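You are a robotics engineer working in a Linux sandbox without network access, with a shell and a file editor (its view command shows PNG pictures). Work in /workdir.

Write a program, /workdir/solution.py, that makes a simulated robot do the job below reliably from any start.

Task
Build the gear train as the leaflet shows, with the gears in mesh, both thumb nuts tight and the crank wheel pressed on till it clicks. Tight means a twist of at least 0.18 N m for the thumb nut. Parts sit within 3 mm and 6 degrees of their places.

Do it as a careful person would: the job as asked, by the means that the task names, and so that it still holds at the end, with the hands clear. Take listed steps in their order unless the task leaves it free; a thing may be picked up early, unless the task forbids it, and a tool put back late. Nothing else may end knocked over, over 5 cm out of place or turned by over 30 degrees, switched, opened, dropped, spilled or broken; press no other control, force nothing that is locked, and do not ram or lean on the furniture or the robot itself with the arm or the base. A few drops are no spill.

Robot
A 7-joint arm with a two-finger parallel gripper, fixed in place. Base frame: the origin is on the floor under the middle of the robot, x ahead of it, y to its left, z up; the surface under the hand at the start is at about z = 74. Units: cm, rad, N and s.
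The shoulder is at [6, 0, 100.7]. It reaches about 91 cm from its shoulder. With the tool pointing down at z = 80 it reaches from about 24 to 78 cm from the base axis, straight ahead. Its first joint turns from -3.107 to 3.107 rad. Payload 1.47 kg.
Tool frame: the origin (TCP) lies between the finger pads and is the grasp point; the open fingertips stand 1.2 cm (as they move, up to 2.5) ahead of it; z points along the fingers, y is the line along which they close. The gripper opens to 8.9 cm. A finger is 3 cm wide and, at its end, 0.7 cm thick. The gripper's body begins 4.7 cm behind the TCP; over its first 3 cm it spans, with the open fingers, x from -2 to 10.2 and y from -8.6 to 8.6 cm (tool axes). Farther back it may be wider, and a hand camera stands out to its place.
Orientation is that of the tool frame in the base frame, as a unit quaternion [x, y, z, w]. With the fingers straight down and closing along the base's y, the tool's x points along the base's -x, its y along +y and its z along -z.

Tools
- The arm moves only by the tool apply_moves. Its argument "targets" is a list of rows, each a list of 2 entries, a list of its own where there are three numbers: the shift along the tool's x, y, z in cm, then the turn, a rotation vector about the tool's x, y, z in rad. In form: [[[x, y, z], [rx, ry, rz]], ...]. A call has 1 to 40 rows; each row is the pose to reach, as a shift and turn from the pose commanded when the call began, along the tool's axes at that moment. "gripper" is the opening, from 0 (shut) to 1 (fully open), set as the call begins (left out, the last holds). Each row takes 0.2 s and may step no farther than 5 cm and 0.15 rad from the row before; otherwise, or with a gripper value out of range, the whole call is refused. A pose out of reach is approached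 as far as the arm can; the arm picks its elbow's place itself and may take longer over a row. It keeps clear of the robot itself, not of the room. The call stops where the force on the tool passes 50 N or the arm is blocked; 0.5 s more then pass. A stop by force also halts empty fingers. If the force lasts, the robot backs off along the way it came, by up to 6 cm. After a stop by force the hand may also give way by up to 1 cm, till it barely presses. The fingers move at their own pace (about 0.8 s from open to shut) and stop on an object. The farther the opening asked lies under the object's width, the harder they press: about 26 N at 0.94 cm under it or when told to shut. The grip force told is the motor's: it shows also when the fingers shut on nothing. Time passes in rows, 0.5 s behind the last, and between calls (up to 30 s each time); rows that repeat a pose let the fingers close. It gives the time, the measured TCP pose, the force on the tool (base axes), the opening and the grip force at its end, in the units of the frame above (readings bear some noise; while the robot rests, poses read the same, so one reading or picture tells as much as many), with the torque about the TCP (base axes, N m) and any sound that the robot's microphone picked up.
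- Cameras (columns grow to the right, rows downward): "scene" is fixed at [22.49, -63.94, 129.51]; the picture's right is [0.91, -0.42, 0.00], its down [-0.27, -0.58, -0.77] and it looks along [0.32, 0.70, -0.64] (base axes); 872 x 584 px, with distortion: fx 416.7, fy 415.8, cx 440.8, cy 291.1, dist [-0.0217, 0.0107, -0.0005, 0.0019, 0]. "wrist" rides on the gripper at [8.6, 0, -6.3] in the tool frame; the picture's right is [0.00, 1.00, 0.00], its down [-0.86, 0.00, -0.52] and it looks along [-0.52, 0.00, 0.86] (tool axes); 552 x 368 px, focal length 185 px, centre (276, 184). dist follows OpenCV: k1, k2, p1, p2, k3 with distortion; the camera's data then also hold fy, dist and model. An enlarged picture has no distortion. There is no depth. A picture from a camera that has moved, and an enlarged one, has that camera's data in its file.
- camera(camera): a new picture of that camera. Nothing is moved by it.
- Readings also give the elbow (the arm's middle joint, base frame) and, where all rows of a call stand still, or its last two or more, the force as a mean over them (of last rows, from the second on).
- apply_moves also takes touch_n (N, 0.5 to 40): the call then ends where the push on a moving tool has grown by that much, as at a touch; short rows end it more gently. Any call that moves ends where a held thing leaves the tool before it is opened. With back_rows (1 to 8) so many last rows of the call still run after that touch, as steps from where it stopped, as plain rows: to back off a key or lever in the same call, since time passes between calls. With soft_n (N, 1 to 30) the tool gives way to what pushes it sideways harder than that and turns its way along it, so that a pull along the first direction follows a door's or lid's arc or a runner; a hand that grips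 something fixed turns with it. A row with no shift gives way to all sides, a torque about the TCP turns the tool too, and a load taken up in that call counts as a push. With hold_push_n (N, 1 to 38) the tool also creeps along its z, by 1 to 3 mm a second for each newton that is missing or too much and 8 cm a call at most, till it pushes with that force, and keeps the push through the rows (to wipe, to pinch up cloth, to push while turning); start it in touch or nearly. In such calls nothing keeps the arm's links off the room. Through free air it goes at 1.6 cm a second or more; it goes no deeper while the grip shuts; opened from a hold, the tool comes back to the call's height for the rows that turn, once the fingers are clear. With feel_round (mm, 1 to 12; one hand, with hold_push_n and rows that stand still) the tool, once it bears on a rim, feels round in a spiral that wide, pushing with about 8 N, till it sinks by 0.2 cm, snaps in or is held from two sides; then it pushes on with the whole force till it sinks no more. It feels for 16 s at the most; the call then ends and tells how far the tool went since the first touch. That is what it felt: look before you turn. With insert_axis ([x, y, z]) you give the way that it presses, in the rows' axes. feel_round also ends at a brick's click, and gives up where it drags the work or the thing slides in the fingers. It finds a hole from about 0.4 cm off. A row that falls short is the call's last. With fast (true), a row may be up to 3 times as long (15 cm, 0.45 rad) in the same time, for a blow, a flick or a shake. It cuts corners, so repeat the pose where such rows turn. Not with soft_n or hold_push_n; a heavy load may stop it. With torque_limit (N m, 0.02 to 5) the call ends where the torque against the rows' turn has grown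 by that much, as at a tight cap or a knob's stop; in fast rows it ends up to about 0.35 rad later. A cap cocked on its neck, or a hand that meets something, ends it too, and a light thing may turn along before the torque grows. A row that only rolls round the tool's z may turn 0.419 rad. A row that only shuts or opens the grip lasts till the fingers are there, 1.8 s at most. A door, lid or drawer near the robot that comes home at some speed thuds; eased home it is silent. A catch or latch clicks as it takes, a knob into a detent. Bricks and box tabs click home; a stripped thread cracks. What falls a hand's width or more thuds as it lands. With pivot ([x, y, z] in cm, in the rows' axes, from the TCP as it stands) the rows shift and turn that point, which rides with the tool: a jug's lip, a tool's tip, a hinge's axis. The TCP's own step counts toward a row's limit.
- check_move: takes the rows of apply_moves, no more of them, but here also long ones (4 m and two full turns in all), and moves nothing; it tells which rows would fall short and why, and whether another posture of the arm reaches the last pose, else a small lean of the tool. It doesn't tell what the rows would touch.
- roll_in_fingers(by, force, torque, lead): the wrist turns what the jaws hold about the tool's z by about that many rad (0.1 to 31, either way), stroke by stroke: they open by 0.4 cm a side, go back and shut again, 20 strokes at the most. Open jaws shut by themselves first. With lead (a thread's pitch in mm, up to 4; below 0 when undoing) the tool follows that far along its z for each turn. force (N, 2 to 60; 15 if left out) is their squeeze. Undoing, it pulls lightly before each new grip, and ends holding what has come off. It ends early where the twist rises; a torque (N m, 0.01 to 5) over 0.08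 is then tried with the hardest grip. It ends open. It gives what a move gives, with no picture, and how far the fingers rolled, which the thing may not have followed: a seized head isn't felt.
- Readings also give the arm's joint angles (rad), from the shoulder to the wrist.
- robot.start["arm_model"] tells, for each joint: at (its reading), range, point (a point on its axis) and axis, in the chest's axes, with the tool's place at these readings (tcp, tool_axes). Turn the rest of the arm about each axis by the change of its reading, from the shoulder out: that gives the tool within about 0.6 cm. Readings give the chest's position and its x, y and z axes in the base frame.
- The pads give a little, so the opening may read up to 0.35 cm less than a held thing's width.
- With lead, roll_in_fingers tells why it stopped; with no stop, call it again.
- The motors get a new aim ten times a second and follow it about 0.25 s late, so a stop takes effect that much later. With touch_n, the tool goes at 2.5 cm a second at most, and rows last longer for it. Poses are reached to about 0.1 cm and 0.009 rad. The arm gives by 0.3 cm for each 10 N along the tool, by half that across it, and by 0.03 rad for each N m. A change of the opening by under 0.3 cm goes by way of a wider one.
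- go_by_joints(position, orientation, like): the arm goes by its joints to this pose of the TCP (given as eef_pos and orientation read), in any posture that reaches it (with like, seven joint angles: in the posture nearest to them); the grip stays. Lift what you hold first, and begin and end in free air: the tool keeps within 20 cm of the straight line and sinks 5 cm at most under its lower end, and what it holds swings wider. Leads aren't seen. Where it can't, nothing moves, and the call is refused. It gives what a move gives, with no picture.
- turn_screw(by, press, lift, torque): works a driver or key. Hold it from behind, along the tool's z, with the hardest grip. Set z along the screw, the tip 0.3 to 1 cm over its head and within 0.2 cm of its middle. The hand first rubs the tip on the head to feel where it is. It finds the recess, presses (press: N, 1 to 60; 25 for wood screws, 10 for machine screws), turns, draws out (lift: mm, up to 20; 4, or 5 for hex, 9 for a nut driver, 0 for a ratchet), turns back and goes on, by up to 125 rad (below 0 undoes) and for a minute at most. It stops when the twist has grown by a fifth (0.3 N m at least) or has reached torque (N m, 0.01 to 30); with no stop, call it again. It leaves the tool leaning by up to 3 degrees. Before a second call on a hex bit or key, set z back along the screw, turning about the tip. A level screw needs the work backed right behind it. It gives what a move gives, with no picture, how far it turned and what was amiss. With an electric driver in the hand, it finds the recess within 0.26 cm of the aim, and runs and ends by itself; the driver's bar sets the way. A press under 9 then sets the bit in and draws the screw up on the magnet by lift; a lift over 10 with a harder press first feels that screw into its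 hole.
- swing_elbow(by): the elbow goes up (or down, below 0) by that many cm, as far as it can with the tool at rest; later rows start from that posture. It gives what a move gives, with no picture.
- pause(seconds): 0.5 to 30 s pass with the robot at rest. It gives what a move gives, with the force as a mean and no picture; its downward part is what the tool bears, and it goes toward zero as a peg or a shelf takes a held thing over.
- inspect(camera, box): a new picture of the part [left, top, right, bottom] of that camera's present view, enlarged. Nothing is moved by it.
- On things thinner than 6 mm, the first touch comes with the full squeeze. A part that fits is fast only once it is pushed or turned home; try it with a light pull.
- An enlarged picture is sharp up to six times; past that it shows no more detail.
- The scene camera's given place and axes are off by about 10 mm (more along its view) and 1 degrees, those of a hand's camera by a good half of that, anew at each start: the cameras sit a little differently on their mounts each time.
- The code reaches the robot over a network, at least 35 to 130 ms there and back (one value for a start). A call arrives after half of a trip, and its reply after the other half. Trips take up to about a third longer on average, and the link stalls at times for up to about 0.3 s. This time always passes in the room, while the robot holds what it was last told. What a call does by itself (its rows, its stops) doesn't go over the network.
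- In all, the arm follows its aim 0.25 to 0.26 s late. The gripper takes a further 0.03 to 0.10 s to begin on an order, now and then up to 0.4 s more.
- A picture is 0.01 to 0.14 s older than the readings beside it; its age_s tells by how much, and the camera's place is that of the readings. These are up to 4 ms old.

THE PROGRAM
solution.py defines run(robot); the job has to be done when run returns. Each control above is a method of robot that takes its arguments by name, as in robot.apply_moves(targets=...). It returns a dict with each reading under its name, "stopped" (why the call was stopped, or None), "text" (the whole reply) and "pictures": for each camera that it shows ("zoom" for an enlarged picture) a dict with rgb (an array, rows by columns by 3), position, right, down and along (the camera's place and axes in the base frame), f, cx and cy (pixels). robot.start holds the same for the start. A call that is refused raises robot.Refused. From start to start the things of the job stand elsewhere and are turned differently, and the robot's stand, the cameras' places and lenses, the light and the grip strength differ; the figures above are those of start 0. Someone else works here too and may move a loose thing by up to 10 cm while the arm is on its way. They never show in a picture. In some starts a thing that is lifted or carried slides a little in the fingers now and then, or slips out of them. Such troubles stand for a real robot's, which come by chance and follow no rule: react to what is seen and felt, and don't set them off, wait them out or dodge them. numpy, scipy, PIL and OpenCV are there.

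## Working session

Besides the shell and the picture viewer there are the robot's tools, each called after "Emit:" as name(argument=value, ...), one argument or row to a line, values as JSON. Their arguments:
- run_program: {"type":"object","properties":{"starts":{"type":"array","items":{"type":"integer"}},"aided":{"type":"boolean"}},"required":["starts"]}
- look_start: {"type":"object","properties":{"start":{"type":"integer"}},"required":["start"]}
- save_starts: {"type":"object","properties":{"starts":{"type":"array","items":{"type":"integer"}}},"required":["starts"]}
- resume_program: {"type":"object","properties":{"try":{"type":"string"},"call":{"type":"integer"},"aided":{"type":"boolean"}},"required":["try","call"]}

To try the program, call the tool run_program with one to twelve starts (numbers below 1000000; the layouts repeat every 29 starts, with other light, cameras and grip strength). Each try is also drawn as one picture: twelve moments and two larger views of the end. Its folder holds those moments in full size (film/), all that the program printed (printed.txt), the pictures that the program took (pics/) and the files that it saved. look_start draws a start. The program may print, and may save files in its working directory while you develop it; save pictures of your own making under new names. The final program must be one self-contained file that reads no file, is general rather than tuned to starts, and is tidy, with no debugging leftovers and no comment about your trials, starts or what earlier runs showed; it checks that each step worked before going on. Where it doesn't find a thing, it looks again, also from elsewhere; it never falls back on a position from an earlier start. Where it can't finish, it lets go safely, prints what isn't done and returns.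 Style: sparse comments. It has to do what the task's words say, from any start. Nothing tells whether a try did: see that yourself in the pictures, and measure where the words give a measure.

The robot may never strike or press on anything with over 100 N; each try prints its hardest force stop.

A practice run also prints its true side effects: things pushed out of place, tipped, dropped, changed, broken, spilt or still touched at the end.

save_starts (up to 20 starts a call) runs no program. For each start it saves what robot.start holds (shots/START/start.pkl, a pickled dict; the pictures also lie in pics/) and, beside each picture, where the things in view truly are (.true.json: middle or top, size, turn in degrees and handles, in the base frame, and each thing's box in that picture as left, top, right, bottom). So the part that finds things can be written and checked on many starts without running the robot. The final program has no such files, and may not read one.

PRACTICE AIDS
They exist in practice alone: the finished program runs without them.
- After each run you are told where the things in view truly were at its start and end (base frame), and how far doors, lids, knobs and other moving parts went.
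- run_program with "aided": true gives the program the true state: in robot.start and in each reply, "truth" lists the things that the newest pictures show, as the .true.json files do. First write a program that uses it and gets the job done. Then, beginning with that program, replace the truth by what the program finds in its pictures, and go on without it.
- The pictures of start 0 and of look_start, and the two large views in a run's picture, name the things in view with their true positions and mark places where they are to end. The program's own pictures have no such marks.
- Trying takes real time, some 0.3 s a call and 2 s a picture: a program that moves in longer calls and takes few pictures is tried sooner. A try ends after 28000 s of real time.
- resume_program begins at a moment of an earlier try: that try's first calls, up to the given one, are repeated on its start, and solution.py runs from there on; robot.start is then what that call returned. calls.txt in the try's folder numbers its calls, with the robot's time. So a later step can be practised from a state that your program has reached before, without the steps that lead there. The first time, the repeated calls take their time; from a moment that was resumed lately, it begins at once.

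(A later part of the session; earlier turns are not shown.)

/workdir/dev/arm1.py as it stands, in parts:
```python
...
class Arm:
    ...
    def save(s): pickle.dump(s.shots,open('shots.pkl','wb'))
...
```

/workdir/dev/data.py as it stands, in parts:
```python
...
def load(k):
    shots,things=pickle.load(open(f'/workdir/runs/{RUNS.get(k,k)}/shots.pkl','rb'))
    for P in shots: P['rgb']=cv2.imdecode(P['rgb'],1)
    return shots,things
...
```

View /workdir/runs/032_start25/film.png

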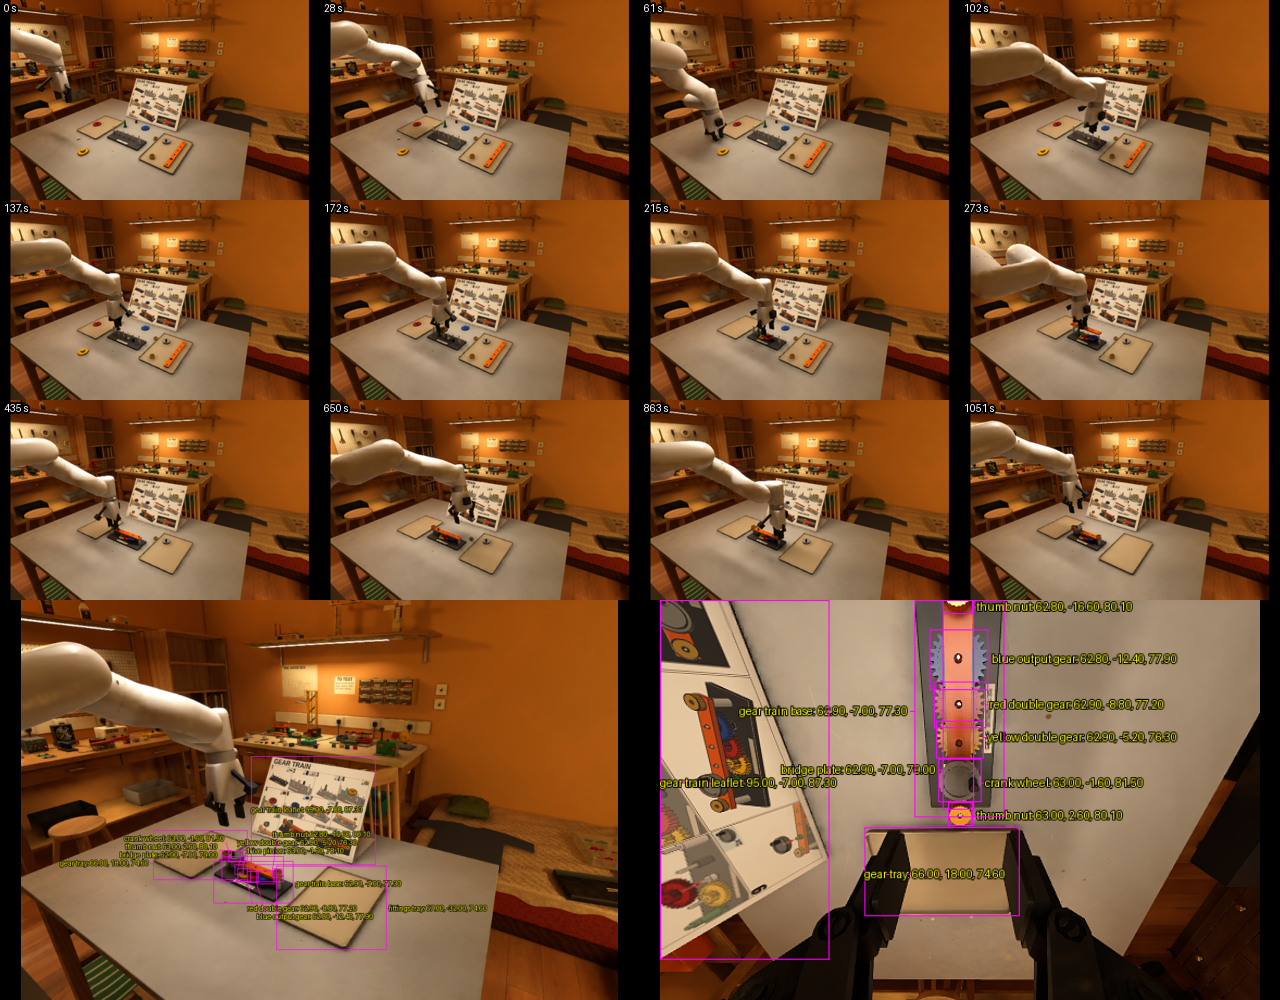

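View /workdir/runs/032_start20417/film.png

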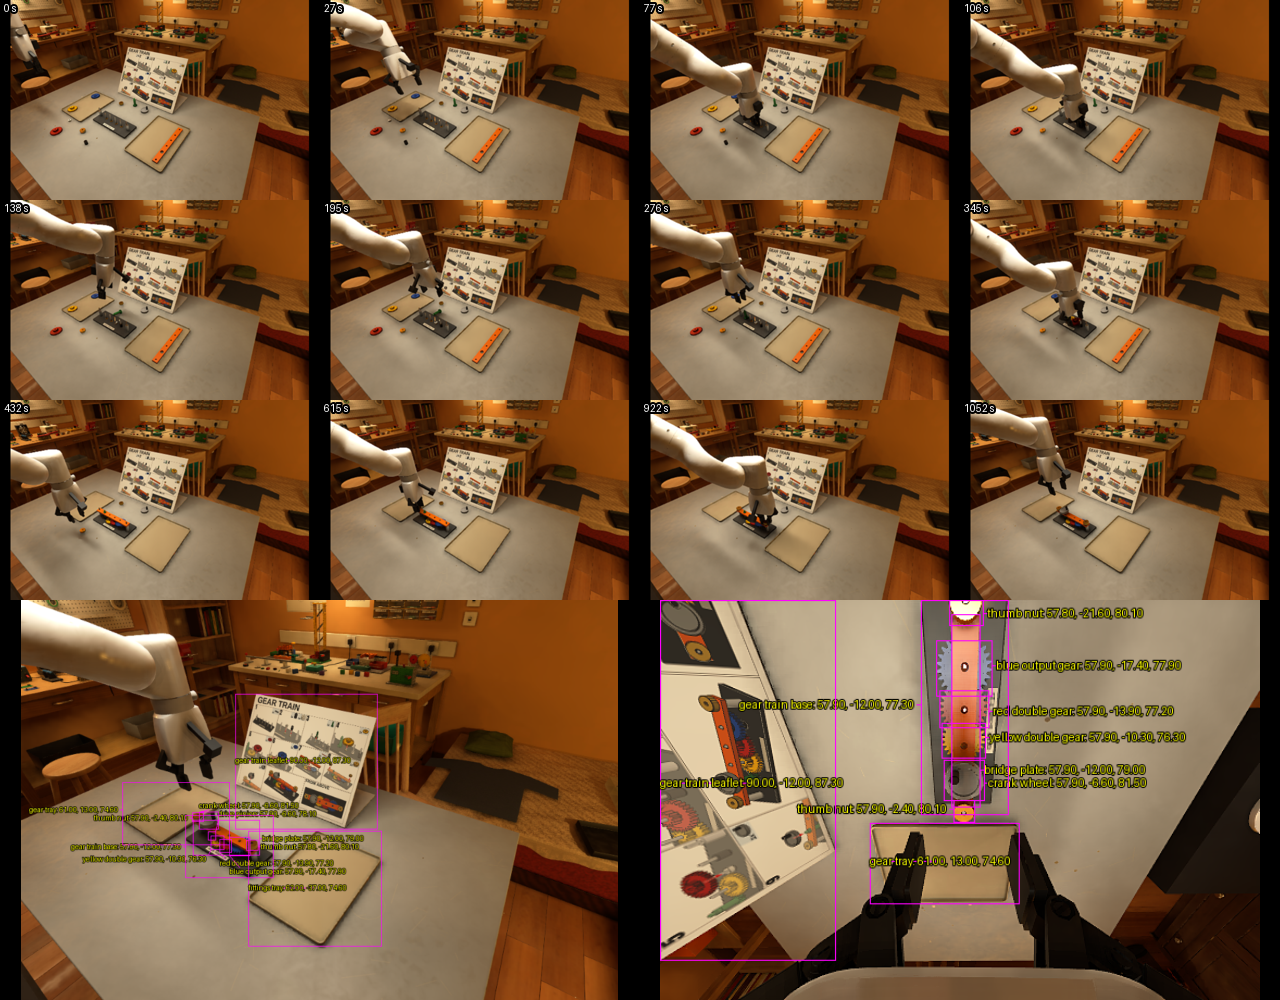

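```bash
cd /workdir && python - <<'EOF'
import numpy as np, json, glob
from PIL import Image
def rows(s):
    for f in sorted(glob.glob(f'runs/032_start{s}/pics/*zoom.json')):
        J = json.load(open(f))
        yield f, np.round(J['position'], 1), round(np.degrees(np.arctan2(J['right'][1], J['right'][0])), 1)
for f, p, a in list(rows(26))[-22:-17]: print(26, f.split('/')[-1], p, a)
R = list(rows(25))[-12:-6]
for f, p, a in R: print(25, f.split('/')[-1], p, a)
ims = [Image.open(glob.glob(f[:-5] + '.[pj][np]g')[0]).convert('RGB').resize((480, 320)) for f, _, _ in R]
M = Image.new('RGB', (1440, 640))
for i, im in enumerate(ims): M.paste(im, (480 * (i % 3), 320 * (i // 3)))
M.save('dev/nut25.png')
EOF
cmp solution.py runs/032_start22/solution.py && echo "solution.py is the tested file"
```

```text
26 302_zoom.json [75.9 -4.2 94.3] -11.2
26 306_zoom.json [ 73.1 -23.8  91.4] 169.8
26 309_zoom.json [ 73.2 -24.   85.2] 170.3
26 314_zoom.json [57.9 -1.1 90.8] -179.8
26 315_zoom.json [57.9 -1.2 90.8] -179.8
25 368_zoom.json [47.7 -8.2 91.4] -0.5
25 371_zoom.json [47.5 -8.2 85.1] -0.0
25 377_zoom.json [63.2 -7.9 90.6] -0.5
25 378_zoom.json [63.2 -7.9 90.6] -0.5
25 447_zoom.json [63.  -7.9 92.4] -0.1
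25 448_zoom.json [63.  -8.  92.4] -0.2
solution.py is the tested file
```

View /workdir/dev/nut25.png

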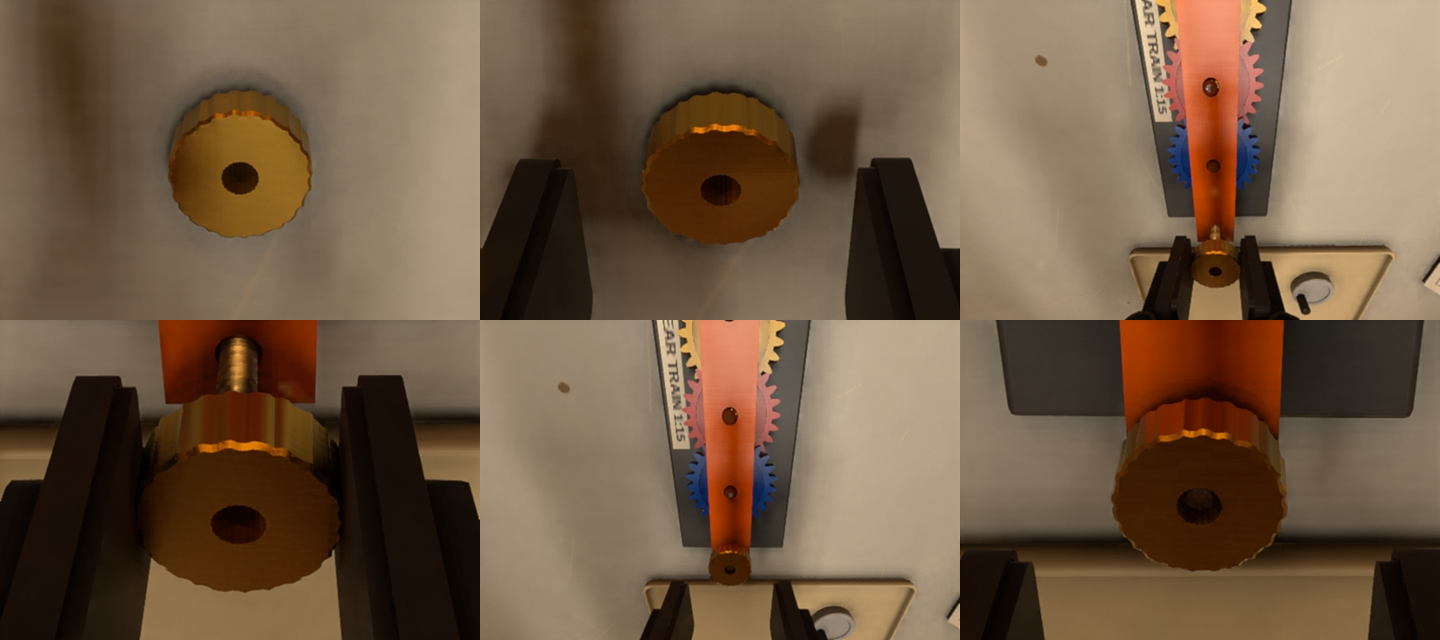

